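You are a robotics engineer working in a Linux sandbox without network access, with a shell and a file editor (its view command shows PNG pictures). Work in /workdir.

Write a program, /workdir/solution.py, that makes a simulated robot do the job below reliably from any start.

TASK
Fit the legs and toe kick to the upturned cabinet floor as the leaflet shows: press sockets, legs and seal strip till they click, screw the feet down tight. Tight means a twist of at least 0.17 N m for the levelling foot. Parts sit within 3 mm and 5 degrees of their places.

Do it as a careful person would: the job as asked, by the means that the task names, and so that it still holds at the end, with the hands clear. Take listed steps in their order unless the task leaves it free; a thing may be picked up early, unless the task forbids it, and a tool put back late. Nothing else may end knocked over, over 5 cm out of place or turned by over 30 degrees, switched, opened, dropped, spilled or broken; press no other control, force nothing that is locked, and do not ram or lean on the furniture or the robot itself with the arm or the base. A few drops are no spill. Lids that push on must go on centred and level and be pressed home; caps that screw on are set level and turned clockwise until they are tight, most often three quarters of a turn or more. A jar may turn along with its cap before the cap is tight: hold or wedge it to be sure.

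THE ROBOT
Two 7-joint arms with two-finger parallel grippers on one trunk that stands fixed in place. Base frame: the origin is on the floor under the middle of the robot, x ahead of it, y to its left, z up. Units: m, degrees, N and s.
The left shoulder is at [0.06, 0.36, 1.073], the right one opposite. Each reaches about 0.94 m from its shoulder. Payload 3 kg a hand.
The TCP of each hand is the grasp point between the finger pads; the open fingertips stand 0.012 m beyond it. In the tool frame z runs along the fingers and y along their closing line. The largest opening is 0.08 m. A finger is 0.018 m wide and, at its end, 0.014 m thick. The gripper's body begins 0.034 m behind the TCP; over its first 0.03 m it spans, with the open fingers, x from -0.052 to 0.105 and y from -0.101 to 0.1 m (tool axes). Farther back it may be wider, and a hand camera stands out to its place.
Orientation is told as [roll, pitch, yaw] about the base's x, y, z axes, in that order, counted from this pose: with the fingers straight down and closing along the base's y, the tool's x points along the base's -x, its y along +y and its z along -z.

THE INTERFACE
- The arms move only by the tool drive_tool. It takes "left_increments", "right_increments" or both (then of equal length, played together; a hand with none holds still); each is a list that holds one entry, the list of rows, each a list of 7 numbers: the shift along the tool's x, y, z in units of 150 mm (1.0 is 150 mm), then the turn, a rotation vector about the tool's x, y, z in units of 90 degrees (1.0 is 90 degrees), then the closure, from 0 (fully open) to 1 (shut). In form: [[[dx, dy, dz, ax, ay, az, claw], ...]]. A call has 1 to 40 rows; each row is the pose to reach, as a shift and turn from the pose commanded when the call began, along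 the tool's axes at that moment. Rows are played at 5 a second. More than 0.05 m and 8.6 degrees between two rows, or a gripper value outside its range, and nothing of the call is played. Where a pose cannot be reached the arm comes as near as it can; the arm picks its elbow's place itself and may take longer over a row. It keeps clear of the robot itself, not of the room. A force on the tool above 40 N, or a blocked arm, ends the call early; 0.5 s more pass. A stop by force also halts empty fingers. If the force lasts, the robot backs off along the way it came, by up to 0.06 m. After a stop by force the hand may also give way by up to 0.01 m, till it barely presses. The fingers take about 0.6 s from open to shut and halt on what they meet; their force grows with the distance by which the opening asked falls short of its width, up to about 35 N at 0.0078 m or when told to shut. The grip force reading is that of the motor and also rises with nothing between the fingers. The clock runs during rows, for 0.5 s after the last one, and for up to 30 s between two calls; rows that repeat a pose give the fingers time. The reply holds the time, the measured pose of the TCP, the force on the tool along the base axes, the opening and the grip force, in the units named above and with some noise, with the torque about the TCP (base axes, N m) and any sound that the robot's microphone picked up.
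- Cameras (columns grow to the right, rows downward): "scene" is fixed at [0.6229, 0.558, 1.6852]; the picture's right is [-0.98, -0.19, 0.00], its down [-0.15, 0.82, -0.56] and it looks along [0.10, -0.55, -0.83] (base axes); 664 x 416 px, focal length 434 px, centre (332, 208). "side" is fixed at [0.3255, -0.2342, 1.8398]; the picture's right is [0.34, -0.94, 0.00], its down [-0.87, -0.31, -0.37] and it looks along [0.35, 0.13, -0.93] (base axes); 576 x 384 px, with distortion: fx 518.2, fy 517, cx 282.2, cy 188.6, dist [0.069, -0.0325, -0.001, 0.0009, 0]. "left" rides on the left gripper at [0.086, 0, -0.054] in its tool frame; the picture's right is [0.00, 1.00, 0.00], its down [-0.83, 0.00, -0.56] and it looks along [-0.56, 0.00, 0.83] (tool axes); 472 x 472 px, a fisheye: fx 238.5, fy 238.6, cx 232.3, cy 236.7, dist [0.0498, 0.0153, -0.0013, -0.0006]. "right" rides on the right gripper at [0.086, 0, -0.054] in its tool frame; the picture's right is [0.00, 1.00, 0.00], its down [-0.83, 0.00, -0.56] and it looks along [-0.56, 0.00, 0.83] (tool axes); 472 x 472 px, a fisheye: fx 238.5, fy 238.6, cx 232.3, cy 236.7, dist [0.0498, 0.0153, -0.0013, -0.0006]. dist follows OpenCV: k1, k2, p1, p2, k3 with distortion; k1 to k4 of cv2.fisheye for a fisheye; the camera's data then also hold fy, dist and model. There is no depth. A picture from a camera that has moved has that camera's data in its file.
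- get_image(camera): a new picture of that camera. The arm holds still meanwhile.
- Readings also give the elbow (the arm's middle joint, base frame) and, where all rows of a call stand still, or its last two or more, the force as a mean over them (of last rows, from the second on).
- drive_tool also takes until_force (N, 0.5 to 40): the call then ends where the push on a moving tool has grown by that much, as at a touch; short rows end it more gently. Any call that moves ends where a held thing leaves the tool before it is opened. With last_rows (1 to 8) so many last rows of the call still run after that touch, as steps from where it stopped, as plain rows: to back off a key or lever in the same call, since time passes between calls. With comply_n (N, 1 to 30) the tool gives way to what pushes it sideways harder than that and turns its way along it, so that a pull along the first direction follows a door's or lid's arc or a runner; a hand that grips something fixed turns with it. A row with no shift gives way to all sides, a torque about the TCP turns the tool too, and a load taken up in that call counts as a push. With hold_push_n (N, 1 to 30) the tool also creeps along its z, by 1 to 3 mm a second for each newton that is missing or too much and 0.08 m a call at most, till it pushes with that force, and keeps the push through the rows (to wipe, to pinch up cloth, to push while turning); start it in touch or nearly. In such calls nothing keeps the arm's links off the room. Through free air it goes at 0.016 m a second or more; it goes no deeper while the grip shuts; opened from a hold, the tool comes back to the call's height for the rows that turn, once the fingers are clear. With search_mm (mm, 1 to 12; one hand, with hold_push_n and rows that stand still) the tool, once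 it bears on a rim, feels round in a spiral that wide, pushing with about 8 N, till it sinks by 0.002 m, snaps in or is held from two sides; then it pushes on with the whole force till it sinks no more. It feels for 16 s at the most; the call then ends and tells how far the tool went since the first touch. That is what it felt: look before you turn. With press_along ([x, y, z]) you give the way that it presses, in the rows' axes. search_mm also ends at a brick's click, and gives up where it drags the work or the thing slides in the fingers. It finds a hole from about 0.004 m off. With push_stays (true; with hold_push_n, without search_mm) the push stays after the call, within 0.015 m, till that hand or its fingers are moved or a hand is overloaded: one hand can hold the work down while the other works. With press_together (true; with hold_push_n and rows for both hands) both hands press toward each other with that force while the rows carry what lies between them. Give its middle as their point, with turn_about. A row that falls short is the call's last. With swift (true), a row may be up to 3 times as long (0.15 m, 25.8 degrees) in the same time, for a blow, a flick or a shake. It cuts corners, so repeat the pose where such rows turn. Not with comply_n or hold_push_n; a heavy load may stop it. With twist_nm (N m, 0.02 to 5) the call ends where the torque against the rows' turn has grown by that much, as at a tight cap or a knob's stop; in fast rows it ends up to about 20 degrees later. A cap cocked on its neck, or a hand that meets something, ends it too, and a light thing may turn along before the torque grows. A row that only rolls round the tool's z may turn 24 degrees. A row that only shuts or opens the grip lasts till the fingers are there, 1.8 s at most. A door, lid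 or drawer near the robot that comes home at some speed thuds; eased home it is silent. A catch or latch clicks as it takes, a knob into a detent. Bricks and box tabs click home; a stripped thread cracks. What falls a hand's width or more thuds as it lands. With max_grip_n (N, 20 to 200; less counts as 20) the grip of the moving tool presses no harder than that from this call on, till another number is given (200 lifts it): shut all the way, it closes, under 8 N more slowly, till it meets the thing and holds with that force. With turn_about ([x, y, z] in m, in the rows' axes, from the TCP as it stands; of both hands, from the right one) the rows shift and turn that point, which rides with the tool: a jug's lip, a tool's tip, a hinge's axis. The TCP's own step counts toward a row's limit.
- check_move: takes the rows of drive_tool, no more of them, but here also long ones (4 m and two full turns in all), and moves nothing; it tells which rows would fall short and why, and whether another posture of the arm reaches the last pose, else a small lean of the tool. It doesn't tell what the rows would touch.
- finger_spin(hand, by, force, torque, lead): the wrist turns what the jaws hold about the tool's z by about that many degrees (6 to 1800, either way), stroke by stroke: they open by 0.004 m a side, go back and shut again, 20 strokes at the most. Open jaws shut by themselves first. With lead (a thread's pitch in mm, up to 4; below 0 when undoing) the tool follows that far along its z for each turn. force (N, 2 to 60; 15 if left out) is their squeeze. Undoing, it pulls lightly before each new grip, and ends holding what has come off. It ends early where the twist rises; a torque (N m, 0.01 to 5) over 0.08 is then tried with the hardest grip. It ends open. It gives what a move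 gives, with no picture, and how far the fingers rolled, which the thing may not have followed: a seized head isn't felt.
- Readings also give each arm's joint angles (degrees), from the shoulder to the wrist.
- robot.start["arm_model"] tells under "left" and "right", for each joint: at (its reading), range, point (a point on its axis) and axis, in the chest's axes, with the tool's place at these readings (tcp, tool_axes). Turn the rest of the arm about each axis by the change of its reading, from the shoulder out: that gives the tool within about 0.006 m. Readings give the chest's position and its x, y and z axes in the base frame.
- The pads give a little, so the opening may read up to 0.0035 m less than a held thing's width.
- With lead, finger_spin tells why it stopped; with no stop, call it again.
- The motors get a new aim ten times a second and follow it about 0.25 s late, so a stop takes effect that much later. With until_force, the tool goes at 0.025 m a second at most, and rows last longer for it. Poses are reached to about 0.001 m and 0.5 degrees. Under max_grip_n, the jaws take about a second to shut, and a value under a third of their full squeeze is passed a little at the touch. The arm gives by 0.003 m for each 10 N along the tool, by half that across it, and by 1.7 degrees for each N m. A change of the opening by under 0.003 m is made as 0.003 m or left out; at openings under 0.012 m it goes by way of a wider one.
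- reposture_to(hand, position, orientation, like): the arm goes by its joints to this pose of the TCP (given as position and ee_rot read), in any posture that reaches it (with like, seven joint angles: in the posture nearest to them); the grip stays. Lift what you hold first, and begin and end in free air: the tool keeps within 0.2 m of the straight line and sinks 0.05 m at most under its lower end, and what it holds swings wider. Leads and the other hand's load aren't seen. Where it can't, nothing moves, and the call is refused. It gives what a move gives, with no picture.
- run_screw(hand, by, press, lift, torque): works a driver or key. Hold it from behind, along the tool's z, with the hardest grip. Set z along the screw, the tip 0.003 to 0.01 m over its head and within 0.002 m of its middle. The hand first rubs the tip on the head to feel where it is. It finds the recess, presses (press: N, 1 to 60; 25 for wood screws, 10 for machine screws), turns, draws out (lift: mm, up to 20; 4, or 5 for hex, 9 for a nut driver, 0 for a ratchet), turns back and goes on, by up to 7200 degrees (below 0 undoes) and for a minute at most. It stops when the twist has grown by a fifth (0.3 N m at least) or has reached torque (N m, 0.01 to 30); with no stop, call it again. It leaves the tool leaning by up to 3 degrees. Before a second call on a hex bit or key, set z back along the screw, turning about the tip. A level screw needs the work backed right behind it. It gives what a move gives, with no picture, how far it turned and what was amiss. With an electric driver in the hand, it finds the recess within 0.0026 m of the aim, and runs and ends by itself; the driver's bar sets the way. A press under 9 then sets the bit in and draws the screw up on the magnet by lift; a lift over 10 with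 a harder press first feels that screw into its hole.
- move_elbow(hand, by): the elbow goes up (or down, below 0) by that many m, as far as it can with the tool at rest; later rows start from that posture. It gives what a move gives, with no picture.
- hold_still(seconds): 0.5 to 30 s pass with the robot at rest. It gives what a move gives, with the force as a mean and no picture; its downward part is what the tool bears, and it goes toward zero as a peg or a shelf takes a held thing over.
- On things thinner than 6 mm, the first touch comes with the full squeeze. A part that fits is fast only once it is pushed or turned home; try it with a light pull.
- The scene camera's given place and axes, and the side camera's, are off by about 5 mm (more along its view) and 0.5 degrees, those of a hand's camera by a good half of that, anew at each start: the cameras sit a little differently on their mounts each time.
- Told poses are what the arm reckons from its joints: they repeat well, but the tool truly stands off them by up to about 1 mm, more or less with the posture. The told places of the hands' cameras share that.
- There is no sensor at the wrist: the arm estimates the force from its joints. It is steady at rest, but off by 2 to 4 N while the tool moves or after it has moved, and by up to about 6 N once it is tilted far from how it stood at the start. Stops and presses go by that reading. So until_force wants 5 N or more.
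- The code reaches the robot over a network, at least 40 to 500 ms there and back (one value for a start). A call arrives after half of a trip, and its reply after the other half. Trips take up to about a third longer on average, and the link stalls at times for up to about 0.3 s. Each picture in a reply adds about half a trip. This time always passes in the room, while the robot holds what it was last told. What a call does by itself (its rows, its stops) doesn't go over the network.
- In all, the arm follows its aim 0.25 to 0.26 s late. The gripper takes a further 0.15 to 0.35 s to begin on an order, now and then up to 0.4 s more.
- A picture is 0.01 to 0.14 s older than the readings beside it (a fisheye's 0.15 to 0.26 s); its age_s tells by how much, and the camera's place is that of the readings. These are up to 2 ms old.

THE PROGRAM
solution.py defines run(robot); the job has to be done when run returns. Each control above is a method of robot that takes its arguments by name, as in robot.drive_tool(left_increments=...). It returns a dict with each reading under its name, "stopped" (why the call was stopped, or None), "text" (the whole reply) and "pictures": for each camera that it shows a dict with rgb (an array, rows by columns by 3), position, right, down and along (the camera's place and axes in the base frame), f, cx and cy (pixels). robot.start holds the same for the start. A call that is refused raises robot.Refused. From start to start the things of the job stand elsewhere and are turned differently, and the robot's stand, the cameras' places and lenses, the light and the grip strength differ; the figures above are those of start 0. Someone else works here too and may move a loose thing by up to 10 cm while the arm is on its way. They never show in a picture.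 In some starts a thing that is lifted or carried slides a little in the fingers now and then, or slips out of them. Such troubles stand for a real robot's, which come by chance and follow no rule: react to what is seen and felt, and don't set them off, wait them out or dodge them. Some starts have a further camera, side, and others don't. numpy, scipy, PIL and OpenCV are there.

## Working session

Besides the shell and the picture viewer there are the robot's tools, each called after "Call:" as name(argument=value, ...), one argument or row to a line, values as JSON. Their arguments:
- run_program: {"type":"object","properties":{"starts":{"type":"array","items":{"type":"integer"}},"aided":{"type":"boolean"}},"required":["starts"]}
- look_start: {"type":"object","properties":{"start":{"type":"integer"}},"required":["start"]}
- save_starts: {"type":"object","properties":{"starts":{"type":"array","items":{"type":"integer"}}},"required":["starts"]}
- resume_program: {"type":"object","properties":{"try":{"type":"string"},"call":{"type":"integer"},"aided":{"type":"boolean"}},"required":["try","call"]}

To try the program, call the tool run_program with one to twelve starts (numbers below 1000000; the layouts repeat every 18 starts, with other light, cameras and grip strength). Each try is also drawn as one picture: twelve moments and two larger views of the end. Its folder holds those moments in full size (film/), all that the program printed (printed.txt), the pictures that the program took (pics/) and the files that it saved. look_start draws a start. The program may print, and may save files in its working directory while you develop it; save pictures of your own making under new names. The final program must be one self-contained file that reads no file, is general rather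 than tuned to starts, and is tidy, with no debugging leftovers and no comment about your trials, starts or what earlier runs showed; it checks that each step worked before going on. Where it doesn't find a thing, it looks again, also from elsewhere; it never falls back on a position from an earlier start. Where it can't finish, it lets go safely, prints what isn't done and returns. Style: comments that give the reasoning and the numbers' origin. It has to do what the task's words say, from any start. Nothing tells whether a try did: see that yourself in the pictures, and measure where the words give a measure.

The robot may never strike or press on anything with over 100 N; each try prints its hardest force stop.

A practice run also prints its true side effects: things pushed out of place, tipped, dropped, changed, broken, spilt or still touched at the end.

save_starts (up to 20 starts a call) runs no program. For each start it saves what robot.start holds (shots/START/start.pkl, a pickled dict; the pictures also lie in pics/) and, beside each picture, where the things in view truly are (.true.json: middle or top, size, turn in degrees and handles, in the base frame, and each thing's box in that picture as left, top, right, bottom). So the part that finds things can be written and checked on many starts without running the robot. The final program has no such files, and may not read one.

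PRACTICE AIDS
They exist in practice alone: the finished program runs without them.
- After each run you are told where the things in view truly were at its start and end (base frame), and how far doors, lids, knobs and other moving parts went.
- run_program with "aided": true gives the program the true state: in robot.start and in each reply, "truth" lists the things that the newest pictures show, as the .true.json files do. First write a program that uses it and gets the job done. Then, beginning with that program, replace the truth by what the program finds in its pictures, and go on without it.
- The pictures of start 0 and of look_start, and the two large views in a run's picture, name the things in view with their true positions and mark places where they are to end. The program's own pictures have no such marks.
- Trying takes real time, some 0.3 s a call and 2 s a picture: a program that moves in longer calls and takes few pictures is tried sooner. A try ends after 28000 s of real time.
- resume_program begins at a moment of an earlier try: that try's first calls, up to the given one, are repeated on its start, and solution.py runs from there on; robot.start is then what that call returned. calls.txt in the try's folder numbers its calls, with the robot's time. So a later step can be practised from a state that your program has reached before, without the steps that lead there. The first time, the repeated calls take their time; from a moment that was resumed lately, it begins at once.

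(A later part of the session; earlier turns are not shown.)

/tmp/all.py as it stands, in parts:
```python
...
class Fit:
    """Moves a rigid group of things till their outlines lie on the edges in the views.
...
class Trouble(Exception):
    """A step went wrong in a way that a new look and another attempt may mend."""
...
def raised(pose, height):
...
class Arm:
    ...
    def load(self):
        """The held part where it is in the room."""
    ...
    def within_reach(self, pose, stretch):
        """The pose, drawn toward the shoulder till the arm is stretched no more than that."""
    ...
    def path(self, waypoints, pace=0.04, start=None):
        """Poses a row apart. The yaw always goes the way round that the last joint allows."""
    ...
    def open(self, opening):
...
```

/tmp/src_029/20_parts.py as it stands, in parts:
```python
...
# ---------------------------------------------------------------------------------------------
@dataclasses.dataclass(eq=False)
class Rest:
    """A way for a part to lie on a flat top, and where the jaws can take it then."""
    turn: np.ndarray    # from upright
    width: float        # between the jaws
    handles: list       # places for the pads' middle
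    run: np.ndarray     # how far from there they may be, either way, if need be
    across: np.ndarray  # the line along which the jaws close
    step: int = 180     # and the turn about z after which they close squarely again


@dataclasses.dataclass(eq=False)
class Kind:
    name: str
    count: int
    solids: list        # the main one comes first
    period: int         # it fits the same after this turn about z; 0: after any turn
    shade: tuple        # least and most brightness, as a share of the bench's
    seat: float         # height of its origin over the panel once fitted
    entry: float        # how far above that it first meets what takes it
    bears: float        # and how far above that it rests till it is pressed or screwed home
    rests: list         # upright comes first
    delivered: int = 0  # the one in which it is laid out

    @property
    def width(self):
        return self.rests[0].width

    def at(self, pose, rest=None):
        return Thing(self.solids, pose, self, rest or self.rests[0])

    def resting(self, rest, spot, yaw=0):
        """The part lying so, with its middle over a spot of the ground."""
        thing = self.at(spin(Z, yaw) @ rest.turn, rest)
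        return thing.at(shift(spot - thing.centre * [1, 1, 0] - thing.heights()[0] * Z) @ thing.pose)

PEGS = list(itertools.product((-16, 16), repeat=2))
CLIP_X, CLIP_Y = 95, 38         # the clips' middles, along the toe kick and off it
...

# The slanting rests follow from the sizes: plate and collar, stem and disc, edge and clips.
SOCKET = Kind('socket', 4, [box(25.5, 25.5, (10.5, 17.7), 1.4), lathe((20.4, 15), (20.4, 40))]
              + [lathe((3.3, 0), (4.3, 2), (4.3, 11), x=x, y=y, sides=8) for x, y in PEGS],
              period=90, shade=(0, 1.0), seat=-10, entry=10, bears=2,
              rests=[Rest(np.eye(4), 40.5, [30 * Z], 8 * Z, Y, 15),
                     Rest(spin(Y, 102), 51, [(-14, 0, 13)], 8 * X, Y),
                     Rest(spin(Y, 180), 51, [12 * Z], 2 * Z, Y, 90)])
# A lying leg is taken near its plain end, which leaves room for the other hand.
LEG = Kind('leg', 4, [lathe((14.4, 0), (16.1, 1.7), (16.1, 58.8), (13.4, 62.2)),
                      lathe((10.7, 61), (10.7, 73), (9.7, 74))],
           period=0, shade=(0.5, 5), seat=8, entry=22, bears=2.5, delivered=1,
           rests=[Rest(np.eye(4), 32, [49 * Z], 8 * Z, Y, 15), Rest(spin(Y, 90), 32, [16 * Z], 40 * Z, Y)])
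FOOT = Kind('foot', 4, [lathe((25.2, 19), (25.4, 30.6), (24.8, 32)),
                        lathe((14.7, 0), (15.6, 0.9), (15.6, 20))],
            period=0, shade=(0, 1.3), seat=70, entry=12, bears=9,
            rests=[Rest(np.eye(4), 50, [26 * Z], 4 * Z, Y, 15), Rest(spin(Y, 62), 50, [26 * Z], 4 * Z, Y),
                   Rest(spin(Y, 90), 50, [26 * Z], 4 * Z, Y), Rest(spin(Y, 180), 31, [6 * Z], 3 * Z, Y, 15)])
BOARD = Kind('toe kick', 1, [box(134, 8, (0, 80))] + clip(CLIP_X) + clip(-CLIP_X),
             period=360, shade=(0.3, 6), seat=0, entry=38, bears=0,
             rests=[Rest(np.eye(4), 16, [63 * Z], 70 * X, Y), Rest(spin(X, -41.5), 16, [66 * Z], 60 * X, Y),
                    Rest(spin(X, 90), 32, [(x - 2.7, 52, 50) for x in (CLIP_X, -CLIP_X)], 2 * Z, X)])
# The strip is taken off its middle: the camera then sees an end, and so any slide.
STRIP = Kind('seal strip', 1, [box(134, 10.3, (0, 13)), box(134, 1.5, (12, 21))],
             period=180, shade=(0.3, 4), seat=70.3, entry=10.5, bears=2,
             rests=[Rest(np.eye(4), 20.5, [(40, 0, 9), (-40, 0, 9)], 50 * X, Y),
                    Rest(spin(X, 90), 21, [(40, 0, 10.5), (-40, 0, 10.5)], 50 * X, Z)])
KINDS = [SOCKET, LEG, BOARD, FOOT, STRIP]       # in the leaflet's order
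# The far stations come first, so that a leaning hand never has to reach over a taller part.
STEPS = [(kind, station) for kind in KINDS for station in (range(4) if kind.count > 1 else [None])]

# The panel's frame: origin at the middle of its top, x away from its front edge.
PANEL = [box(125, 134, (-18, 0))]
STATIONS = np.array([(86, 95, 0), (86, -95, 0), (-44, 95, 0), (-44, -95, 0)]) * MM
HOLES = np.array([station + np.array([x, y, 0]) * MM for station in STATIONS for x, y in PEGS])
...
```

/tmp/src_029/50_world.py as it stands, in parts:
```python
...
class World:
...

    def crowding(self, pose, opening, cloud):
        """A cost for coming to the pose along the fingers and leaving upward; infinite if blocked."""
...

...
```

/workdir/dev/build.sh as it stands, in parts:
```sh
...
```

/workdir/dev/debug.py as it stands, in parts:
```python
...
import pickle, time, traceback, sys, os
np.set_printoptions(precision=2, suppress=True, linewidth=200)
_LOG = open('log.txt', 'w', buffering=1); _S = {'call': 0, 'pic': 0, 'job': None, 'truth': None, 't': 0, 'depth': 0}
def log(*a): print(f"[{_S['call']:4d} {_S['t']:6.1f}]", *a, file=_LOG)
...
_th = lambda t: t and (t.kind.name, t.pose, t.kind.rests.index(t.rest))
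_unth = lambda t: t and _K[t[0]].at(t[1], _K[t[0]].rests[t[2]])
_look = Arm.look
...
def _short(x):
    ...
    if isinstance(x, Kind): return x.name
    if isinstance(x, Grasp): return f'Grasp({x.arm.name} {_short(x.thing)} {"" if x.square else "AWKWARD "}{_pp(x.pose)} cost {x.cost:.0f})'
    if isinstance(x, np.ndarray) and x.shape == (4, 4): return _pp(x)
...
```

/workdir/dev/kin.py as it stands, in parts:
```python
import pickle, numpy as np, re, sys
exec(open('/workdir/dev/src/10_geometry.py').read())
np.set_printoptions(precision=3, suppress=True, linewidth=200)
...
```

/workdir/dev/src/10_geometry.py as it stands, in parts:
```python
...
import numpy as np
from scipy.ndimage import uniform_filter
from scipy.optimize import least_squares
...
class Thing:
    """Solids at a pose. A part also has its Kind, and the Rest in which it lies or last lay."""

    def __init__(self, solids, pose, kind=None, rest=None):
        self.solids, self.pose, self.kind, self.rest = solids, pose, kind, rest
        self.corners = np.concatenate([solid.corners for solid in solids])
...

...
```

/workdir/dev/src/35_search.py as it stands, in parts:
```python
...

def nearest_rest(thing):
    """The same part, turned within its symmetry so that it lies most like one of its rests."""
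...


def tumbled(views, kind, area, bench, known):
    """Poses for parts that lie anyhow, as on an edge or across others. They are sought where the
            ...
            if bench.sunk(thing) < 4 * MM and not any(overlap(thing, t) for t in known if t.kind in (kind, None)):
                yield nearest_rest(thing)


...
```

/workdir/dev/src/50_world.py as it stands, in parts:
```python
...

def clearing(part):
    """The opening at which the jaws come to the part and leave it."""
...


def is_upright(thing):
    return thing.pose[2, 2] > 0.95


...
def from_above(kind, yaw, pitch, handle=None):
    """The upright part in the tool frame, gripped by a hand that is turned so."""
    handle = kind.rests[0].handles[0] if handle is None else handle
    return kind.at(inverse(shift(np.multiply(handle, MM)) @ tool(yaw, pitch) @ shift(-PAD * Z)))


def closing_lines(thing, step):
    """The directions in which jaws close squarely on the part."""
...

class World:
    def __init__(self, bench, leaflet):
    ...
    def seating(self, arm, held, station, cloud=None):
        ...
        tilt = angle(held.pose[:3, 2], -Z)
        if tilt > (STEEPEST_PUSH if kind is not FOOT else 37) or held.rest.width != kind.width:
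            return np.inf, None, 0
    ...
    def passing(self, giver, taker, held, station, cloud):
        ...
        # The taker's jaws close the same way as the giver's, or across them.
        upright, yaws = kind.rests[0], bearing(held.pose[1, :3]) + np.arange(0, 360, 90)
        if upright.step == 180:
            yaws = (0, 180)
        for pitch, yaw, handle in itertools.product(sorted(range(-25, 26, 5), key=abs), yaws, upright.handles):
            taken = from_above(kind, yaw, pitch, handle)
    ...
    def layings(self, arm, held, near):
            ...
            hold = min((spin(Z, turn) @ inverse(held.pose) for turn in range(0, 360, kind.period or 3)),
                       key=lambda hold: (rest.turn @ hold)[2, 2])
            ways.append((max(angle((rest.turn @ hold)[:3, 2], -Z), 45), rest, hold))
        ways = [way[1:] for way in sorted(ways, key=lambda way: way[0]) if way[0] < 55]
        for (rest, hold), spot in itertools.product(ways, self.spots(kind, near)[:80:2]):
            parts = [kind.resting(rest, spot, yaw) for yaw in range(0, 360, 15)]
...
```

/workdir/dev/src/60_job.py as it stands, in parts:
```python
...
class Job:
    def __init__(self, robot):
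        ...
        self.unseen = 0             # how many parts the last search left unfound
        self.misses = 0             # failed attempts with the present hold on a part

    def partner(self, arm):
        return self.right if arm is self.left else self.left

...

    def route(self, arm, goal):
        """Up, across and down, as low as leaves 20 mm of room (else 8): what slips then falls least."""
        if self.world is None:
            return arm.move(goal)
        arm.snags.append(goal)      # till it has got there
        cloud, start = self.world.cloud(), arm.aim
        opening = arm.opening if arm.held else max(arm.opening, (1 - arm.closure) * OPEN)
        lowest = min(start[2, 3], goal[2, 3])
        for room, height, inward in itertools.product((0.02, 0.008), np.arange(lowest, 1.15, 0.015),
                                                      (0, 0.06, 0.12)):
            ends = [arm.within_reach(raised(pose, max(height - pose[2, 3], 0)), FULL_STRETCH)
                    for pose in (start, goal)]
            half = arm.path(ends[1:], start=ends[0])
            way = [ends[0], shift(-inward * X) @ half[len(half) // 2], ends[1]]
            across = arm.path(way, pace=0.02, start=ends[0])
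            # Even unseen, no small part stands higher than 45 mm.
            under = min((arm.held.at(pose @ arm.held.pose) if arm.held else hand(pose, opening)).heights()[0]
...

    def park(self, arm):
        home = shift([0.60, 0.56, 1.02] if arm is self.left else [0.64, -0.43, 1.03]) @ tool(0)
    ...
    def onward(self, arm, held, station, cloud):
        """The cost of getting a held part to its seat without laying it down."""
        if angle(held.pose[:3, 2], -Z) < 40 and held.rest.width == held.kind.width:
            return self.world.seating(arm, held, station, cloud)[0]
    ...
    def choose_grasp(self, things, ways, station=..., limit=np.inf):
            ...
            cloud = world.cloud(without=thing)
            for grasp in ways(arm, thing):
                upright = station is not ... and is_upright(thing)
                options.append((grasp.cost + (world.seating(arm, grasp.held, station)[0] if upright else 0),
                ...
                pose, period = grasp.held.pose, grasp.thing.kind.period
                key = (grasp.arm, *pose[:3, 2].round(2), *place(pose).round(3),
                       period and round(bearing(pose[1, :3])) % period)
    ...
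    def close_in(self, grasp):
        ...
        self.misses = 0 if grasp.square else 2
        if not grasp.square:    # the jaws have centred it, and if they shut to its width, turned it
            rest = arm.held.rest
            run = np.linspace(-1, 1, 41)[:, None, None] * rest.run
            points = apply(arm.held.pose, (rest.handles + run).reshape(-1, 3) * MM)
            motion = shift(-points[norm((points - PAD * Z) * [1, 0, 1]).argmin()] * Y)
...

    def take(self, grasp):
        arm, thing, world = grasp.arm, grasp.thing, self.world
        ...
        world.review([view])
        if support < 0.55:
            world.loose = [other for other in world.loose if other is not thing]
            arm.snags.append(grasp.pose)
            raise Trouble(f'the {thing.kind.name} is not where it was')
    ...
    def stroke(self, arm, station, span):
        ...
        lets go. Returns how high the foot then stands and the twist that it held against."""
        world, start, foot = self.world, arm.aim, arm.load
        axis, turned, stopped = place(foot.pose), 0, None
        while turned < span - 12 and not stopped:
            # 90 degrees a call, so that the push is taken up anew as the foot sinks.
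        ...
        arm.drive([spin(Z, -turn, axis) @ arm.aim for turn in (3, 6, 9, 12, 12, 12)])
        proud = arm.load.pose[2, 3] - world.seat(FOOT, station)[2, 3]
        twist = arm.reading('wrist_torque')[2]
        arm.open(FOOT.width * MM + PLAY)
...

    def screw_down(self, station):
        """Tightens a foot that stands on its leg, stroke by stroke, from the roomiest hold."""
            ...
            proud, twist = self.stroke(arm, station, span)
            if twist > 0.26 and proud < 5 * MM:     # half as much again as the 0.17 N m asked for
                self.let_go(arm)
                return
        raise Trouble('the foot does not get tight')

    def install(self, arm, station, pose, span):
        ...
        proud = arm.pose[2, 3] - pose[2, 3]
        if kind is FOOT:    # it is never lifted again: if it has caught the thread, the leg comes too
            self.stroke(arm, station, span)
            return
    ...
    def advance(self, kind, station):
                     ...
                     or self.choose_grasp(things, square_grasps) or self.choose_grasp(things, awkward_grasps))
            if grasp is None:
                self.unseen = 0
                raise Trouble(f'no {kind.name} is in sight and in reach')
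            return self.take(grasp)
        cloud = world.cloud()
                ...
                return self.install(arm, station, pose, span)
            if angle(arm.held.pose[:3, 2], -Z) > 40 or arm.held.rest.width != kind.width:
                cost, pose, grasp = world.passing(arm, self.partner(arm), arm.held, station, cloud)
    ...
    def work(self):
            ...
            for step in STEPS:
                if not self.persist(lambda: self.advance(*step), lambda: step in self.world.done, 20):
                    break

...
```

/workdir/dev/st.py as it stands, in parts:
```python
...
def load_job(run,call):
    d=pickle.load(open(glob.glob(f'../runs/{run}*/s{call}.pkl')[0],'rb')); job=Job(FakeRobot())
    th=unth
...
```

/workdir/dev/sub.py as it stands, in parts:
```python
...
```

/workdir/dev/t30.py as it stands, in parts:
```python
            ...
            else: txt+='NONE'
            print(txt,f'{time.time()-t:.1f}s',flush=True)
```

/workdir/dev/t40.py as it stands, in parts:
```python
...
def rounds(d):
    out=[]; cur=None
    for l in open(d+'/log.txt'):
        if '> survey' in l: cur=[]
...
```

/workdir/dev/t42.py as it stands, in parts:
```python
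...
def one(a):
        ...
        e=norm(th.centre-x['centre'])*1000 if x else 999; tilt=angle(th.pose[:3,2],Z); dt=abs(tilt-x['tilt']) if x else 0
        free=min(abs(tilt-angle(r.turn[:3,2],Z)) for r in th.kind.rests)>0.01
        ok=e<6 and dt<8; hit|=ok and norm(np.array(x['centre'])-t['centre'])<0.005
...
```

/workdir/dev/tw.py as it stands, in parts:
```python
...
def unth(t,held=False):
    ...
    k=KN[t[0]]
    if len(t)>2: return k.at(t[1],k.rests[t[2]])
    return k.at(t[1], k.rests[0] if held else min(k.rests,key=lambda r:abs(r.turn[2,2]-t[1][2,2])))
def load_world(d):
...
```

```bash
cd /workdir/dev; python3 - <<'EOF'
from sub import *
sub('src/10_geometry.py',('''A part also has its Kind, and the Rest in which it lies or last lay."""''','''A part also has its Kind and, in the jaws, the Grip by which it is held."""'''),
('''kind=None, rest=None):
        self.solids, self.pose, self.kind, self.rest = solids, pose, kind, rest''','''kind=None, grip=None):
        self.solids, self.pose, self.kind, self.grip = solids, pose, kind, grip'''))
p='src/20_parts.py'
between(p,'@dataclasses.dataclass(eq=False)\nclass Rest:','PEGS = list(','''@dataclasses.dataclass(eq=False)
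class Grip:
    """A way for the jaws to hold a part."""
    width: float        # between the jaws
    handles: list       # places for the pads' middle
    run: np.ndarray     # how far from there they may be, either way, if need be
    across: np.ndarray  # the line along which the jaws close
    step: int = 360     # all this repeats after such a turn about z; 15 stands for a round place


@dataclasses.dataclass(eq=False)
class Kind:
    name: str
    count: int
    solids: list        # the main one comes first
    period: int         # it fits the same after this turn about z; 0: after any turn
    shade: tuple        # least and most brightness, as a share of the bench's
    seat: float         # height of its origin over the panel once fitted
    entry: float        # how far above that it first meets what takes it
    bears: float        # and how far above that it rests till it is pressed or screwed home
    rests: list         # the turns from upright in which it lies still on a flat top, upright first
    grips: list         # the one by which it is fitted comes first
    delivered: int = 0  # the rest in which it is laid out

    def at(self, pose, grip=None):
        return Thing(self.solids, pose, self, grip or self.grips[0])

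    def resting(self, rest, spot, yaw=0):
        """The part lying so, with its middle over a spot of the ground."""
        thing = self.at(spin(Z, yaw) @ rest)
        return thing.at(shift(spot - thing.centre * [1, 1, 0] - thing.heights()[0] * Z) @ thing.pose)


''')
between(p,"# The slanting rests follow","KINDS = [",'''# The slanting rests follow from the sizes: plate and collar, stem and disc, edge and clips.
SOCKET = Kind('socket', 4, [box(25.5, 25.5, (10.5, 17.7), 1.4), lathe((20.4, 15), (20.4, 40))]
              + [lathe((3.3, 0), (4.3, 2), (4.3, 11), x=x, y=y, sides=8) for x, y in PEGS],
              period=90, shade=(0, 1.0), seat=-10, entry=10, bears=2,
              rests=[spin(Y, turn) for turn in (0, 102, 180)],
              grips=[Grip(40.5, [30 * Z], 8 * Z, Y, 15), Grip(51, [12 * Z, (-14, 0, 13)], 8 * X, Y, 90)])
# A lying leg is taken near its plain end, which leaves room for the other hand.
LEG = Kind('leg', 4, [lathe((14.4, 0), (16.1, 1.7), (16.1, 58.8), (13.4, 62.2)),
                      lathe((10.7, 61), (10.7, 73), (9.7, 74))],
           period=0, shade=(0.5, 5), seat=8, entry=22, bears=2.5,
           rests=[spin(Y, turn) for turn in (0, 90)], delivered=1,
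           grips=[Grip(32, [49 * Z], 10 * Z, Y, 15), Grip(32, [16 * Z], 14 * Z, Y, 10)])
# A foot is held by the rim of its disc, by its stem, or from end to end.
FOOT = Kind('foot', 4, [lathe((25.2, 19), (25.4, 30.6), (24.8, 32)),
                        lathe((14.7, 0), (15.6, 0.9), (15.6, 20))],
            period=0, shade=(0, 1.3), seat=70, entry=12, bears=9,
            rests=[spin(Y, turn) for turn in (0, 62, 90, 180)],
            grips=[Grip(50, [26 * Z], 4 * Z, Y, 15), Grip(31, [6 * Z], 3 * Z, Y, 15),
                   Grip(32, [(12, 0, 16)], 4 * X, Z, 90)])
# The toe kick is held by its top edge, by a clip, or by one of its other edges.
BOARD = Kind('toe kick', 1, [box(134, 8, (0, 80))] + clip(CLIP_X) + clip(-CLIP_X),
             period=360, shade=(0.3, 6), seat=0, entry=38, bears=0,
             rests=[spin(X, turn) for turn in (0, -41.5, 90)],
             grips=[Grip(16, [63 * Z, 66 * Z], 70 * X, Y),
                    Grip(32, [(x - 2.7, 52, 50) for x in (CLIP_X, -CLIP_X)], 2 * Z, X),
                    Grip(16, [15 * Z], 110 * X, Y)])
# The strip is taken off its middle: the camera then sees an end, and so any slide.
STRIP = Kind('seal strip', 1, [box(134, 10.3, (0, 13)), box(134, 1.5, (12, 21))],
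             period=180, shade=(0.3, 4), seat=70.3, entry=10.5, bears=2,
             rests=[spin(X, turn) for turn in (0, 90)],
             grips=[Grip(20.5, [(40, 0, 9), (-40, 0, 9)], 50 * X, Y),
                    Grip(21, [(40, 0, 10.5), (-40, 0, 10.5)], 50 * X, Z)])
''')
sub(p,("by a clip, or by one of its other edges.","by a clip, or by its bottom edge."))
p='src/35_search.py'
between(p,'def nearest_rest(thing):','def tumbled(','')
sub(p,('yield nearest_rest(thing)','yield thing'))
sub('src/40_arm.py',('held.rest.width','held.grip.width'))
p='src/50_world.py'
between(p,'def clearing(part):','def is_upright','''def clearing(held):
    """The opening at which the jaws come to a part and leave it."""
    return held.grip.width * MM + PLAY


''')
sub(p,('kind.rests[0].handles[0]','kind.grips[0].handles[0]'))
between(p,'def closing_lines(','class World:','''def holds(thing, grip, step=None):
    """The places where the grip takes the part, how far they run, and the closing lines there."""
    poses = [thing.pose @ spin(Z, turn) for turn in range(0, 360, step or grip.step)]
    rows = [(apply(pose, np.multiply(handle, MM)), pose[:3, :3] @ grip.run * MM, pose[:3, :3] @ grip.across * side)
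            for pose, handle, side in itertools.product(poses, grip.handles, (1, -1))]
    _, distinct = np.unique(np.round(rows, 4) + 0.0, axis=0, return_index=True)
    return np.array(rows)[np.sort(distinct)].swapaxes(0, 1)


def level_holds(thing, grip):
    """Those of them that a hand from above can use, with the tool's yaw, roll and pitch."""
    points, runs, lines = holds(thing, grip)
    angles = np.c_[bearing(lines.T) - 90, np.degrees(np.arcsin(lines[:, 2].clip(-1, 1))), 0 * lines[:, 2]]
    level = abs(angles[:, 1]) < max(min(abs(angles[:, 1]).min() + 12, 46), 0)
    return points[level], runs[level], angles[level]


def feasible(arm, thing, grip, points, angles, offsets, costs, square):
    """Grasps from arrays of points on the part, the tool's yaw, roll and pitch, and the pads'
    offsets from the points. Only those that the arm reaches are kept, 2000 at the most."""
    poses = np.tile(DOWN, (len(angles), 1, 1))
    poses[:, :3, :3] = Rotation.from_euler('ZXY', angles, degrees=True).as_matrix() @ DOWN[:3, :3]
    poses[:, :3, 3] = points + np.einsum('nij,nj->ni', poses[:, :3, :3], offsets - PAD * Z)
    # The fingertips must stay off the ground, and off a socket's plate: the hand may go higher.
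    floor = thing.heights()[0] + (20 * MM if thing.kind is SOCKET and is_upright(thing) else 2 * MM)
    held = thing.kind.at(thing.pose, grip)
    aside = (clearing(held) if square else OPEN) / 2 + 14 * MM
    lifts = np.maximum(floor - poses[:, 2] @ [0, 0, FINGERTIP, 1] + abs(poses[:, 2, :2]) @ [9 * MM, aside], 0)
    poses[:, 2, 3] += lifts
    for i in np.flatnonzero((lifts < 6 * MM) & (arm.stretch(poses) < FULL_STRETCH))[:2000]:
        cost = costs[i] + arm.strain(poses[i]) + lifts[i] / MM
        if cost < np.inf:
            yield Grasp(arm, thing, held.at(inverse(poses[i]) @ thing.pose), cost, square)


def square_grasps(arm, thing, grip):
    """The ways to take a part without disturbing it."""
    points, _, angles = (np.repeat(column, 17, axis=0) for column in level_holds(thing, grip))
    angles[:, 2] = np.resize(np.arange(-40, 41, 5), len(angles))
    costs = abs(angles) @ [0, 2, 1]
    if thing.kind is STRIP:     # the camera has to look toward the nearer end
        costs += 30 * (abs(wrap(bearing((points - thing.centre).T) - angles[:, 0])) > 90)
    return feasible(arm, thing, grip, points, angles, 0 * angles, costs, True) if len(points) else []


def awkward_grasps(arm, thing, grip):
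    """Ways to get a far or cramped part out of its corner: anywhere along it, askew, with the
    edges of the pads, or off centre between wide open jaws. Too many for a grid, so sampled."""
    random, count, level = np.random.default_rng(0), 400000, level_holds(thing, grip)
    if len(level[0]) == 0:
        return []
    points, runs, angles = random.choice(np.stack(level, 1), count).swapaxes(0, 1)
    points = points + random.uniform(-1, 1, (count, 1)) * runs
    # Rubber pads still hold a standing round part 25 degrees short of its widest place.
    short = random.uniform(0, 0.21 * grip.width, (count, 1)) * (grip.step <= 15 and abs(thing.pose[2, 2]) > 0.9)
    points += short * MM * unit((arm.shoulder - thing.centre) * [1, 1, 0])
    # The jaws turn a small part square as they shut, and right one that leans.
    skews = random.uniform(-1, 1, (count, 3)) * [50 if thing.radius < 0.1 else 8, 13, 52]
    offsets = random.uniform(-1, 1, (count, 3)) * [7, (OPEN / MM - grip.width) / 2 - 3, 7]
    costs = abs(skews) @ [1, 1, 0.3] + abs(offsets) @ [1, 1, 1] + offsets[:, ::2] ** 2 @ [0.3, 0.3] + 4 * short[:, 0]
    return feasible(arm, thing, grip, points, angles * [1, 0.7, 1] + skews, offsets * MM, costs, False)


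def squared_up(held, opening):
    """A part as the jaws leave it when they have met it askew: centred between them and, if they
    have shut to its width, turned square."""
    points, runs, lines = holds(held, held.grip, 1 if held.grip.step <= 15 else None)
    points = (points + np.linspace(-1, 1, 41)[:, None, None] * runs).reshape(-1, 3)
    motion = shift(-points[norm((points - PAD * Z) * [1, 0, 1]).argmin()] * Y)
    if opening / MM < held.grip.width + 2:
        motion = swing(lines[lines[:, 1].argmax()], Y, PAD * Z) @ motion
    return held.at(motion @ held.pose)


''')
sub(p,("max(min(abs(angles[:, 1]).min() + 12, 46), 0)","min(abs(angles[:, 1]).min() + 12, 46)"),
('or held.rest.width != kind.width:','or held.grip is not kind.grips[0]:'),
('''        upright, yaws = kind.rests[0], bearing(held.pose[1, :3]) + np.arange(0, 360, 90)
        if upright.step == 180:
            yaws = (0, 180)
        for pitch, yaw, handle in itertools.product(sorted(range(-25, 26, 5), key=abs), yaws, upright.handles):''',
'''        grip = kind.grips[0]
        yaws = bearing(held.pose[1, :3]) + np.arange(0, 360, 90) if grip.step == 15 else (0, 180)
        for pitch, yaw, handle in itertools.product(sorted(range(-25, 26, 5), key=abs), yaws, grip.handles):'''),
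('''                       key=lambda hold: (rest.turn @ hold)[2, 2])
            ways.append((max(angle((rest.turn @ hold)[:3, 2], -Z), 45), rest, hold))
        ways = [way[1:] for way in sorted(ways, key=lambda way: way[0]) if way[0] < 55]
''','''                       key=lambda hold: (rest @ hold)[2, 2])
            ways.append((max(angle((rest @ hold)[:3, 2], -Z), 45), rest, hold))
        ways = [way[1:] for way in sorted(ways, key=lambda way: way[0]) if way[0] < 55]
        ways.append((DOWN @ held.pose, inverse(held.pose)))     # else just as it hangs, to tip over
'''))
p='src/60_job.py'
sub(p,('held.rest.width == held.kind.width','held.grip is held.kind.grips[0]'),
('arm.held.rest.width != kind.width','arm.held.grip is not kind.grips[0]'),
('''            for grasp in ways(arm, thing):
''','''            for grasp in itertools.chain(*(ways(arm, thing, grip) for grip in thing.kind.grips)):
'''),
('''                key = (grasp.arm, *pose''','''                key = (grasp.arm, grasp.held.grip, *pose'''))
between(p,"        if not grasp.square:    # the jaws have centred","    def take(",'''        if not grasp.square:
            arm.held = squared_up(arm.held, arm.opening)

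''')
EOF
grep -n "\.width\|\.rest\b" src/60*.py debug.py tw.py st.py lib.py | cut -c1-160
```

```text
src/60_job.py:375:        arm.open(FOOT.width * MM + PLAY)
src/60_job.py:392:        arm.closure = 1 - (FOOT.width * MM + PLAY) / OPEN
debug.py:29:_th = lambda t: t and (t.kind.name, t.pose, t.kind.rests.index(t.rest))
debug.py:60:    if isinstance(x, Thing): return f'{x.kind and x.kind.name}{x.kind.rests.index(x.rest) or ""}@{(x.centre*1000).round(1)}'
```

```bash
cd /workdir/dev; python3 - <<'EOF'
from sub import *
p='src/60_job.py'
between(p,'    def route(self, arm, goal):','    def park(','''    def route(self, arm, goal):
        """Over whatever is in the way with 20 mm of room (else 8); if need be, bowed toward the
        robot to get round the leaflet."""
        if self.world is None:
            return arm.move(goal)
        arm.snags.append(goal)      # till it has got there
        cloud, straight = self.world.cloud(), arm.path([goal])
        for room, inward in itertools.product((0.02, 0.008), (0, 0.06, 0.12)):
            middle = shift(-inward * X) @ straight[(len(straight) - 1) // 2]
            way = self.world.overpass(arm, [arm.aim] + arm.path([middle, goal], pace=0.019), cloud, room)
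            if way:
                arm.move(*(pose for pose in way if apart(pose, arm.aim)[0] > MM or pose is not way[0]), goal)
                return arm.snags.pop()
        raise Trouble(f'no free way for the {arm.name} arm')

''')
sub('src/50_world.py',('''    def crowding(self''','''    def overpass(self, arm, line, cloud, room):
        """The line of poses, raised where it lacks that much room; None if the arm cannot do so.
        A part is carried no higher than need be: if it slips, it then falls least."""
        opening = arm.opening if arm.held else max(arm.opening, (1 - arm.closure) * OPEN)

        def lifted(pose, height):
            return arm.within_reach(raised(pose, height - pose[2, 3]), FULL_STRETCH)

        def clear(pose):
            lowest = (arm.held.at(pose @ arm.held.pose) if arm.held else hand(pose, opening)).heights()[0]
            return (lowest > self.bench.height + 0.05       # even unseen, no small part is higher
                    and self.room([pose], opening, cloud, arm.held, room, room) >= room)

        needs = []
        for pose in line:
            heights = np.arange(min(line[0][2, 3], line[-1][2, 3]) if arm.held else pose[2, 3], 1.15, 0.015)
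            needs.append(next((height for height in heights if clear(lifted(pose, height))), None))
            if needs[-1] is None:
                return None
        # Up in good time, and down only after the last obstacle.
        needs = maximum_filter1d(needs, 5, mode='nearest')
        heights = np.minimum(np.maximum.accumulate(needs), np.maximum.accumulate(needs[::-1])[::-1])
        way = [lifted(line[i], heights[i]) for i in (*range(0, len(line) - 1, 2), -1)]
        between = arm.path(way, pace=0.015, start=way[0])
        return way if self.room(between, opening, cloud, arm.held, room, room / 2) >= room / 2 else None

    def crowding(self'''))
sub('src/10_geometry.py',('import uniform_filter','import maximum_filter1d, uniform_filter'))
sub(p,('''        self.misses = 0             # failed attempts with the present hold on a part
''','''        self.misses = 0             # failed attempts with the present hold on a part
        self.fruitless = 0          # searches in a row that gave nothing to take
        self.doubted = []           # places where a close look did not bear a find out
'''),
('''        if support < 0.55:
            world.loose = [other for other in world.loose if other is not thing]
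''','''        # Grey on white has faint edges. So what a new search has found again is believed on less.
        if support < (0.3 if any(norm(thing.centre - centre) < 0.01 for centre in self.doubted) else 0.55):
            self.doubted.append(thing.centre)
            world.loose = [other for other in world.loose if other is not thing]
'''),
('''            if grasp is None:
                self.unseen = 0
                raise Trouble(f'no {kind.name} is in sight and in reach')
''','''            self.fruitless = 0 if grasp else self.fruitless + 1
            if grasp is None:       # those that it could not take are looked for anew as well
                world.loose, self.unseen = [thing for thing in world.loose if thing not in things], 0
                raise Trouble(f'no {kind.name} is in sight and in reach')
'''),
('''                if not self.persist(lambda: self.advance(*step), lambda: step in self.world.done, 20):
                    break''','''                self.persist(lambda: self.advance(*step), lambda: step in self.world.done or self.fruitless > 2, 20)
                if step not in self.world.done:
                    break'''),
('''        world, start, foot = self.world, arm.aim, arm.load
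        axis, turned, stopped = place(foot.pose), 0, None
''','''        world, start, axis = self.world, arm.aim, place(arm.load.pose)
        foot, arm.held = arm.held, None     # once on its thread it is never lifted: the leg would come too
        turned, stopped = 0, None
'''),
('''        proud = arm.load.pose[2, 3] - world.seat(FOOT, station)[2, 3]
''','''        proud = (arm.pose @ foot.pose)[2, 3] - world.seat(FOOT, station)[2, 3]
'''),
("arm.open(FOOT.width * MM + PLAY)","arm.open(clearing(foot))"),
("arm.closure = 1 - (FOOT.width * MM + PLAY) / OPEN","arm.closure = 1 - clearing(held) / OPEN"),
('''        if kind is FOOT:    # it is never lifted again: if it has caught the thread, the leg comes too
''','''        if kind is FOOT:
'''),
('''            if twist > 0.26 and proud < 5 * MM:     # half as much again as the 0.17 N m asked for
                self.let_go(arm)
                return
''','''            if twist > 0.26:        # half as much again as the 0.17 N m asked for
                self.let_go(arm)
                if proud > 4 * MM or ALWAYS_SIGHT:      # jammed, or only the hand's reckoning has drifted?
                    proud = self.sight_foot(arm.look(), station)
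                if proud < 4 * MM:
                    return
'''),
('''    def screw_down(self, station):''','''    def sight_foot(self, view, station):
        """How far above its seat the picture shows a foot that stands on its leg."""
        world = self.world
        foot = FOOT.at(raised(world.seat(FOOT, station), 4 * MM))
        others = world.assembly(set(world.fitted) - {(FOOT, station)})
        fit = Fit([view], [foot], [MM / 2, MM / 2, 5 * MM, 0, 0, 0], foot.pose, others)
        world.note_fitted(FOOT, station, 4 * MM + fit.step[2])
        return 4 * MM + fit.step[2]

    def screw_down(self, station):'''))
sub('debug.py',("t.kind.rests.index(t.rest))\n","t.kind.grips.index(t.grip))\n"),("_K[t[0]].rests[t[2]]","_K[t[0]].grips[t[2]]"),
('''{x.kind.rests.index(x.rest) or ""}@''','''{"" if x.pose[2,2] > 0.999 else round(angle(x.pose[:3,2], Z))}@'''),
('''{"" if x.square else "AWKWARD "}''','''g{x.held.kind.grips.index(x.held.grip)} {"" if x.square else "AWKWARD "}'''),
("np.set_printoptions(precision=2, suppress=True, linewidth=200)\n","np.set_printoptions(precision=2, suppress=True, linewidth=200); ALWAYS_SIGHT = True\n"))
sub('tw.py',('''    if len(t)>2: return k.at(t[1],k.rests[t[2]])
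    return k.at(t[1], k.rests[0] if held else min(k.rests,key=lambda r:abs(r.turn[2,2]-t[1][2,2])))''','''    return k.at(t[1],k.grips[min(t[2],len(k.grips)-1)] if len(t)>2 else None)'''))
sub('t42.py',("r.turn[:3,2]","r[:3,2]")); sub('t40.py',("r.turn[:3,2]","r[:3,2]"))
EOF
cat > t44.py <<'EOF'
from st import *
import time
for a in sys.argv[1:]:
    r,c=a.split(':'); job=load_job(r,int(c)); W=job.world
    kind,station=next(s for s in STEPS if s not in W.done)
    print(a,kind.name,station)
    for th in W.loose:
        if th.kind is not kind: continue
        print(' ',(th.centre*1000).round(),'axis',th.pose[:3,2].round(2))
        for name,args in (('direct',(square_grasps,station)),('square',(square_grasps,)),('awkward',(awkward_grasps,))):
            t=time.time(); g=job.choose_grasp([th],*args)
            print('    ',name,f'{time.time()-t:.1f}s',g and (g.arm.name,kind.grips.index(g.held.grip),pp(g.pose),round(g.cost)))
            if g: break
EOF
python3 t44.py 029_start21:661 029_start24:984 029_start21:316 027_start0:175
```

```text
029_start21:661 foot 3
  [ 793. -275.  745.] axis [1.   0.04 0.  ]
     direct 10.3s ('right', 2, '[ 793.2  -274.71  760.85] lean [ 0. -0.] yaw 92.5', 43)
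029_start24:984 foot 2
  [705. -64. 764.] axis [ 0.77 -0.64  0.  ]
     direct 1.6s None
     square 1.8s None
     awkward 17.7s ('right', 2, '[709.99 -59.34 785.48] lean [7.19 5.03] yaw 64.2', 47)
  [822. -57. 736.] axis [0. 0. 1.]
     direct 0.7s None
     square 0.8s None
     awkward 38.1s None
029_start21:316 leg 2
  [932. 373. 736.] axis [-0.94  0.35  0.  ]
     direct 0.2s None
     square 0.0s None
     awkward 6.2s ('left', 0, '[906.75 380.37 738.71] lean [ -4.83 -22.37] yaw -19.0', 51)
027_start0:175 socket 3
  [969. 366. 741.] axis [0. 0. 1.]
     direct 0.0s None
     square 0.0s None
     awkward 4.6s None
```

```bash
cd /workdir/dev; cat > t45.py <<'EOF'
# choices in saved states, against the logged ones
from st import *
import time,re
for r in sys.argv[1:]:
    d=glob.glob('../runs/'+r)[0]; L=open(d+'/log.txt').read().split('\n')
    for i,l in enumerate(L):
        m=re.match(r'\[ *(\d+).*> take Grasp\((\w+) .*\] (\[.*\] lean.*)\)',l)
        if not m or not os.path.exists(f'{d}/s{m.group(1)}.pkl'): continue
        job=load_job(r,int(m.group(1))); W=job.world
        kind,station=next(s for s in STEPS if s not in W.done); things=[t for t in W.loose if t.kind is kind]
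        t=time.time(); g=job.choose_grasp(things,square_grasps,station) or job.choose_grasp(things,square_grasps) or job.choose_grasp(things,awkward_grasps)
        f=lambda s:re.sub(r' +',' ',s)
        new=g and f(f'{pp(g.pose)} cost {g.cost:.0f}')
        print(m.group(1),kind.name,f'{time.time()-t:.1f}s','same' if new==f(m.group(3)) else f'\n    old {m.group(2)} {f(m.group(3))}\n    new {g and g.arm.name} {new} g{g and kind.grips.index(g.held.grip)}')
EOF
python3 t45.py 028_start10 028_start5; cat /tmp/rest.txt | tail -n +17 | grep -v "^miss.*s:$" | cut -c1-150
```

```text
70 socket 2.6s same
86 socket 0.9s same
107 socket 0.8s same
140 socket 0.5s same
160 leg 9.0s same
205 leg 5.8s same
238 leg 0.5s 
    old left [835.31 290.23 739.74] lean [-3.72 -3.34] yaw -48.2 cost 7
    new left [813.52 314.57 739.75] lean [0. 0.] yaw -48.2 cost 0 g0
252 leg 1.1s same
309 leg 5.6s same
347 toe kick 0.5s same
365 foot 2.1s same
434 foot 0.8s same
513 foot 0.5s same
590 foot 1.0s same
668 seal strip 0.4s same
70 socket 0.8s 
    old right [741.02 98.76 755.65] lean [17.57 -9.56] yaw 61.4 cost 53
    new right [741.02 98.76 755.65] lean [17.57 -9.56] yaw 61.4 cost 52 g0
89 socket 0.6s 
    old right [673.38 196.59 755.22] lean [ 10.69 -10.52] yaw 45.4 cost 48
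    new right [673.38 196.59 755.22] lean [ 10.69 -10.52] yaw 45.4 cost 47 g0
107 socket 0.6s same
125 socket 0.2s same
143 socket 0.6s same
184 leg 19.7s same
224 leg 4.5s same
270 leg 6.5s same
309 leg 0.2s 
    old left [839.34 61.35 743.43] lean [-13.74 -11.58] yaw -84.1 cost 77
    new left [839.34 61.35 743.43] lean [-13.74 -11.58] yaw -84.1 cost 76 g1
325 leg 2.5s 
    old left [727.61 104.92 741.15] lean [0. 0.] yaw 165.0 cost 18
    new left [727.61 104.92 741.15] lean [0. 0.] yaw 165.0 cost 17 g1
363 toe kick 0.1s same
380 foot 6.4s same
489 foot 0.7s same
570 foot 0.5s same
646 foot 1.2s same
721 seal strip 0.1s same
HIT 028_start10 v26 S true socket [746 277 740] t0 24s: [ok socket 0.90]
HIT 028_start11 v45 S true leg [645 154 736] t90 22s: [ok leg 0.91]
HIT 028_start14 v50 S true leg [651 161 736] t90 23s: [ok leg 0.91]
HIT 028_start14 v73 S true strip [ 762 -481  730] t0 14s: [ok seal strip 0.94]
HIT 028_start16 v26 S true socket [752 134 740] t0 22s: [ok socket 0.88]
HIT 028_start16 v44 S true leg [746 146 736] t90 24s: [ok leg 0.97]
HIT 028_start17 v20 S true socket [596 294 740] t0 22s: [ok socket 0.97]
HIT 028_start17 v36 S true leg [762 192 736] t90 24s: [ok leg 0.96] [ok leg 0.94]
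HIT 028_start17 v36 S true leg [783 302 736] t90 26s: [ok leg 0.96] [ok leg 0.94]
miss 028_start17 v36 S true leg [849 329 736] t90 27s: [ok leg 0.96] [ok leg 0.94]
HIT 028_start17 v40 S true leg [849 329 736] t90 23s: [ok leg 0.92]
HIT /028_start5 v32 P true socket [ 721 -169  758] t0 27s: [ok socket 1.00]
HIT /028_start8 v60 S true foot [ 731 -389  736] t0 22s: [ok foot 0.96]
HIT /028_start9 v42 S true leg [650 213 736] t90 23s: [ok leg 0.95] [BAD leg 0.67 [801 583 736] e400 t90]
HIT /028_start9 v76 S true strip [ 662 -331  730] t0 13s: [ok seal strip 0.91]
HIT 029_start18 v21 P true socket [773  10 749] t0 22s: [ok socket 0.92]
HIT 029_start18 v55 P true leg [ 689 -103  754] t90 24s: [ok leg 0.79]
```

```bash
cd /workdir/dev; python3 - <<'EOF'
from sub import *
sub('src/60_job.py',("arm.move(*(pose for pose in way if apart(pose, arm.aim)[0] > MM or pose is not way[0]), goal)","arm.move(*way, goal)"))
EOF
cat > t46.py <<'EOF'
# routes from saved states
from st import *
import time,re
for r in sys.argv[1:]:
    d=glob.glob('../runs/'+r)[0]
    for c in sorted(int(os.path.basename(f)[1:-4]) for f in glob.glob(d+'/s*.pkl')):
        job=load_job(r,c); W=job.world; kind,station=next(s for s in STEPS if s not in W.done)
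        arm=next((a for a in job.arms if a.held),None)
        if not arm: continue
        cost,pose,_=W.seating(arm,arm.held,station,W.cloud())
        if cost==np.inf: continue
        def mv(*way):
            P=arm.path(way); print(c,kind.name,f'{time.time()-t:.1f}s rows',len(P),'low',[int((arm.held.at(p@arm.held.pose).heights()[0]-0.72)*1000) for p in way],'minx',int(min(p[0,3] for p in way)*1000))
        arm.move=mv; t=time.time()
        try: job.route(arm,raised(pose,(kind.entry+12)*MM))
        except Trouble as e: print(c,kind.name,e)
EOF
python3 t46.py 028_start10 028_start5 028_start13
```

```text
78 socket 0.1s rows 15 low [59, 59, 59, 59, 59, 59, 59, 29] minx 582
98 socket 0.2s rows 15 low [59, 59, 59, 59, 59, 59, 59, 59, 59, 59, 59, 59, 59, 29] minx 613
132 socket 0.1s rows 11 low [59, 59, 59, 59, 59, 59, 59, 59, 59, 29] minx 642
150 socket 0.2s rows 31 low [59, 59, 59, 59, 59, 59, 58, 73, 73, 74, 74, 74, 59, 59, 59, 29] minx 641
193 leg 0.1s rows 13 low [78, 75, 73, 73, 73, 74, 59] minx 686
229 leg 0.1s rows 18 low [92, 86, 82, 78, 75, 73, 72, 73, 74, 59] minx 683
281 leg 0.1s rows 13 low [82, 78, 74, 73, 73, 74, 59] minx 642
338 leg 0.1s rows 11 low [111, 107, 74, 73, 73, 74, 59] minx 641
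357 toe kick 0.8s rows 20 low [64, 64, 124, 124, 124, 124, 124, 124, 124, 67] minx 604
373 foot 0.3s rows 27 low [64, 109, 124, 124, 124, 124, 124, 124, 124, 124, 124, 124, 124, 124, 111] minx 771
443 foot 0.1s rows 18 low [50, 50, 65, 65, 65, 110, 125, 125, 125, 111] minx 584
521 foot 0.3s rows 19 low [80, 125, 125, 125, 125, 125, 125, 125, 125, 111] minx 642
599 foot 0.2s rows 26 low [64, 63, 77, 91, 90, 90, 90, 120, 135, 136, 137, 122, 124, 111] minx 643
676 seal strip 0.5s rows 30 low [64, 64, 64, 64, 64, 154, 154, 154, 154, 154, 139, 139, 139, 139, 110] minx 604
81 socket 0.1s rows 13 low [61, 60, 60, 60, 60, 61, 31] minx 740
97 socket 0.3s rows 15 low [61, 61, 61, 61, 61, 61, 61, 61, 61, 61, 61, 61, 61, 31] minx 673
117 socket 0.1s rows 12 low [61, 61, 61, 61, 61, 61, 61, 61, 61, 61, 31] minx 688
155 socket 0.1s rows 8 low [61, 61, 61, 61, 31] minx 695
177 socket 0.1s rows 7 low [61, 61, 61, 31] minx 694
214 leg 0.1s rows 19 low [70, 68, 65, 77, 75, 74, 74, 75, 76, 61] minx 738
260 leg 0.0s rows 15 low [66, 63, 60, 74, 74, 75, 76, 61] minx 737
301 leg 0.0s rows 10 low [80, 76, 74, 75, 76, 61] minx 693
354 leg 0.1s rows 11 low [112, 107, 75, 74, 75, 76, 61] minx 693
372 toe kick 1.2s rows 24 low [64, 65, 65, 125, 125, 125, 125, 125, 125, 125, 125, 69] minx 655
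388 foot 0.2s rows 14 low [65, 65, 65, 80, 110, 110, 110, 110, 110, 125, 125, 125, 113] minx 720
497 foot 0.2s rows 25 low [51, 51, 51, 51, 51, 51, 96, 111, 126, 126, 126, 126, 126, 113] minx 803
578 foot 0.2s rows 19 low [81, 126, 126, 126, 126, 126, 126, 126, 126, 113] minx 693
655 foot 0.2s rows 24 low [96, 95, 94, 94, 94, 93, 123, 139, 139, 125, 125, 126, 113] minx 696
731 seal strip 0.4s rows 30 low [51, 51, 51, 51, 96, 96, 156, 156, 156, 156, 156, 156, 156, 156, 112] minx 656
79 socket 0.1s rows 11 low [60, 75, 75, 75, 60, 60, 60, 60, 60, 30] minx 564
99 socket 0.1s rows 13 low [60, 60, 60, 60, 60, 60, 60, 60, 60, 60, 60, 30] minx 586
118 socket 0.1s rows 8 low [60, 60, 60, 60, 60, 60, 30] minx 642
134 socket 0.1s rows 19 low [60, 60, 60, 60, 60, 60, 60, 75, 75, 75, 75, 75, 60, 60, 60, 30] minx 644
148 socket 0.0s rows 4 low [59, 60, 30] minx 641
186 leg 0.1s rows 16 low [65, 62, 60, 58, 73, 73, 75, 60] minx 686
224 leg 0.1s rows 15 low [65, 62, 59, 73, 73, 74, 75, 60] minx 686
262 leg 0.0s rows 11 low [80, 76, 73, 73, 75, 60] minx 644
322 leg 0.1s rows 11 low [110, 106, 74, 73, 74, 75, 60] minx 644
341 toe kick 1.0s rows 21 low [63, 63, 124, 124, 124, 124, 124, 124, 124, 124, 68] minx 606
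356 foot 0.2s rows 12 low [50, 110, 125, 125, 125, 125, 125, 125, 125, 125, 112] minx 754
439 foot 0.2s rows 20 low [50, 65, 95, 95, 95, 95, 110, 125, 125, 125, 112] minx 594
518 foot 0.3s rows 20 low [50, 110, 125, 125, 125, 125, 125, 125, 125, 125, 112] minx 643
596 foot 0.3s rows 29 low [65, 64, 63, 63, 62, 62, 77, 77, 137, 137, 138, 123, 124, 125, 125, 112] minx 643
670 seal strip 0.7s rows 19 low [50, 50, 50, 50, 95, 140, 155, 155, 155, 155, 155, 155, 155, 155, 110] minx 605
```

```bash
cd /workdir/dev; ./build.sh; python3 undefined.py; pgrep -f t42.py | wc -l; cat /tmp/rest.txt | tail -n +52 | grep -v "^miss.*s:$" | cut -c1-170
```

```text
2005 ../solution.py
unused _restore
unused os
unused def _restore
3
```

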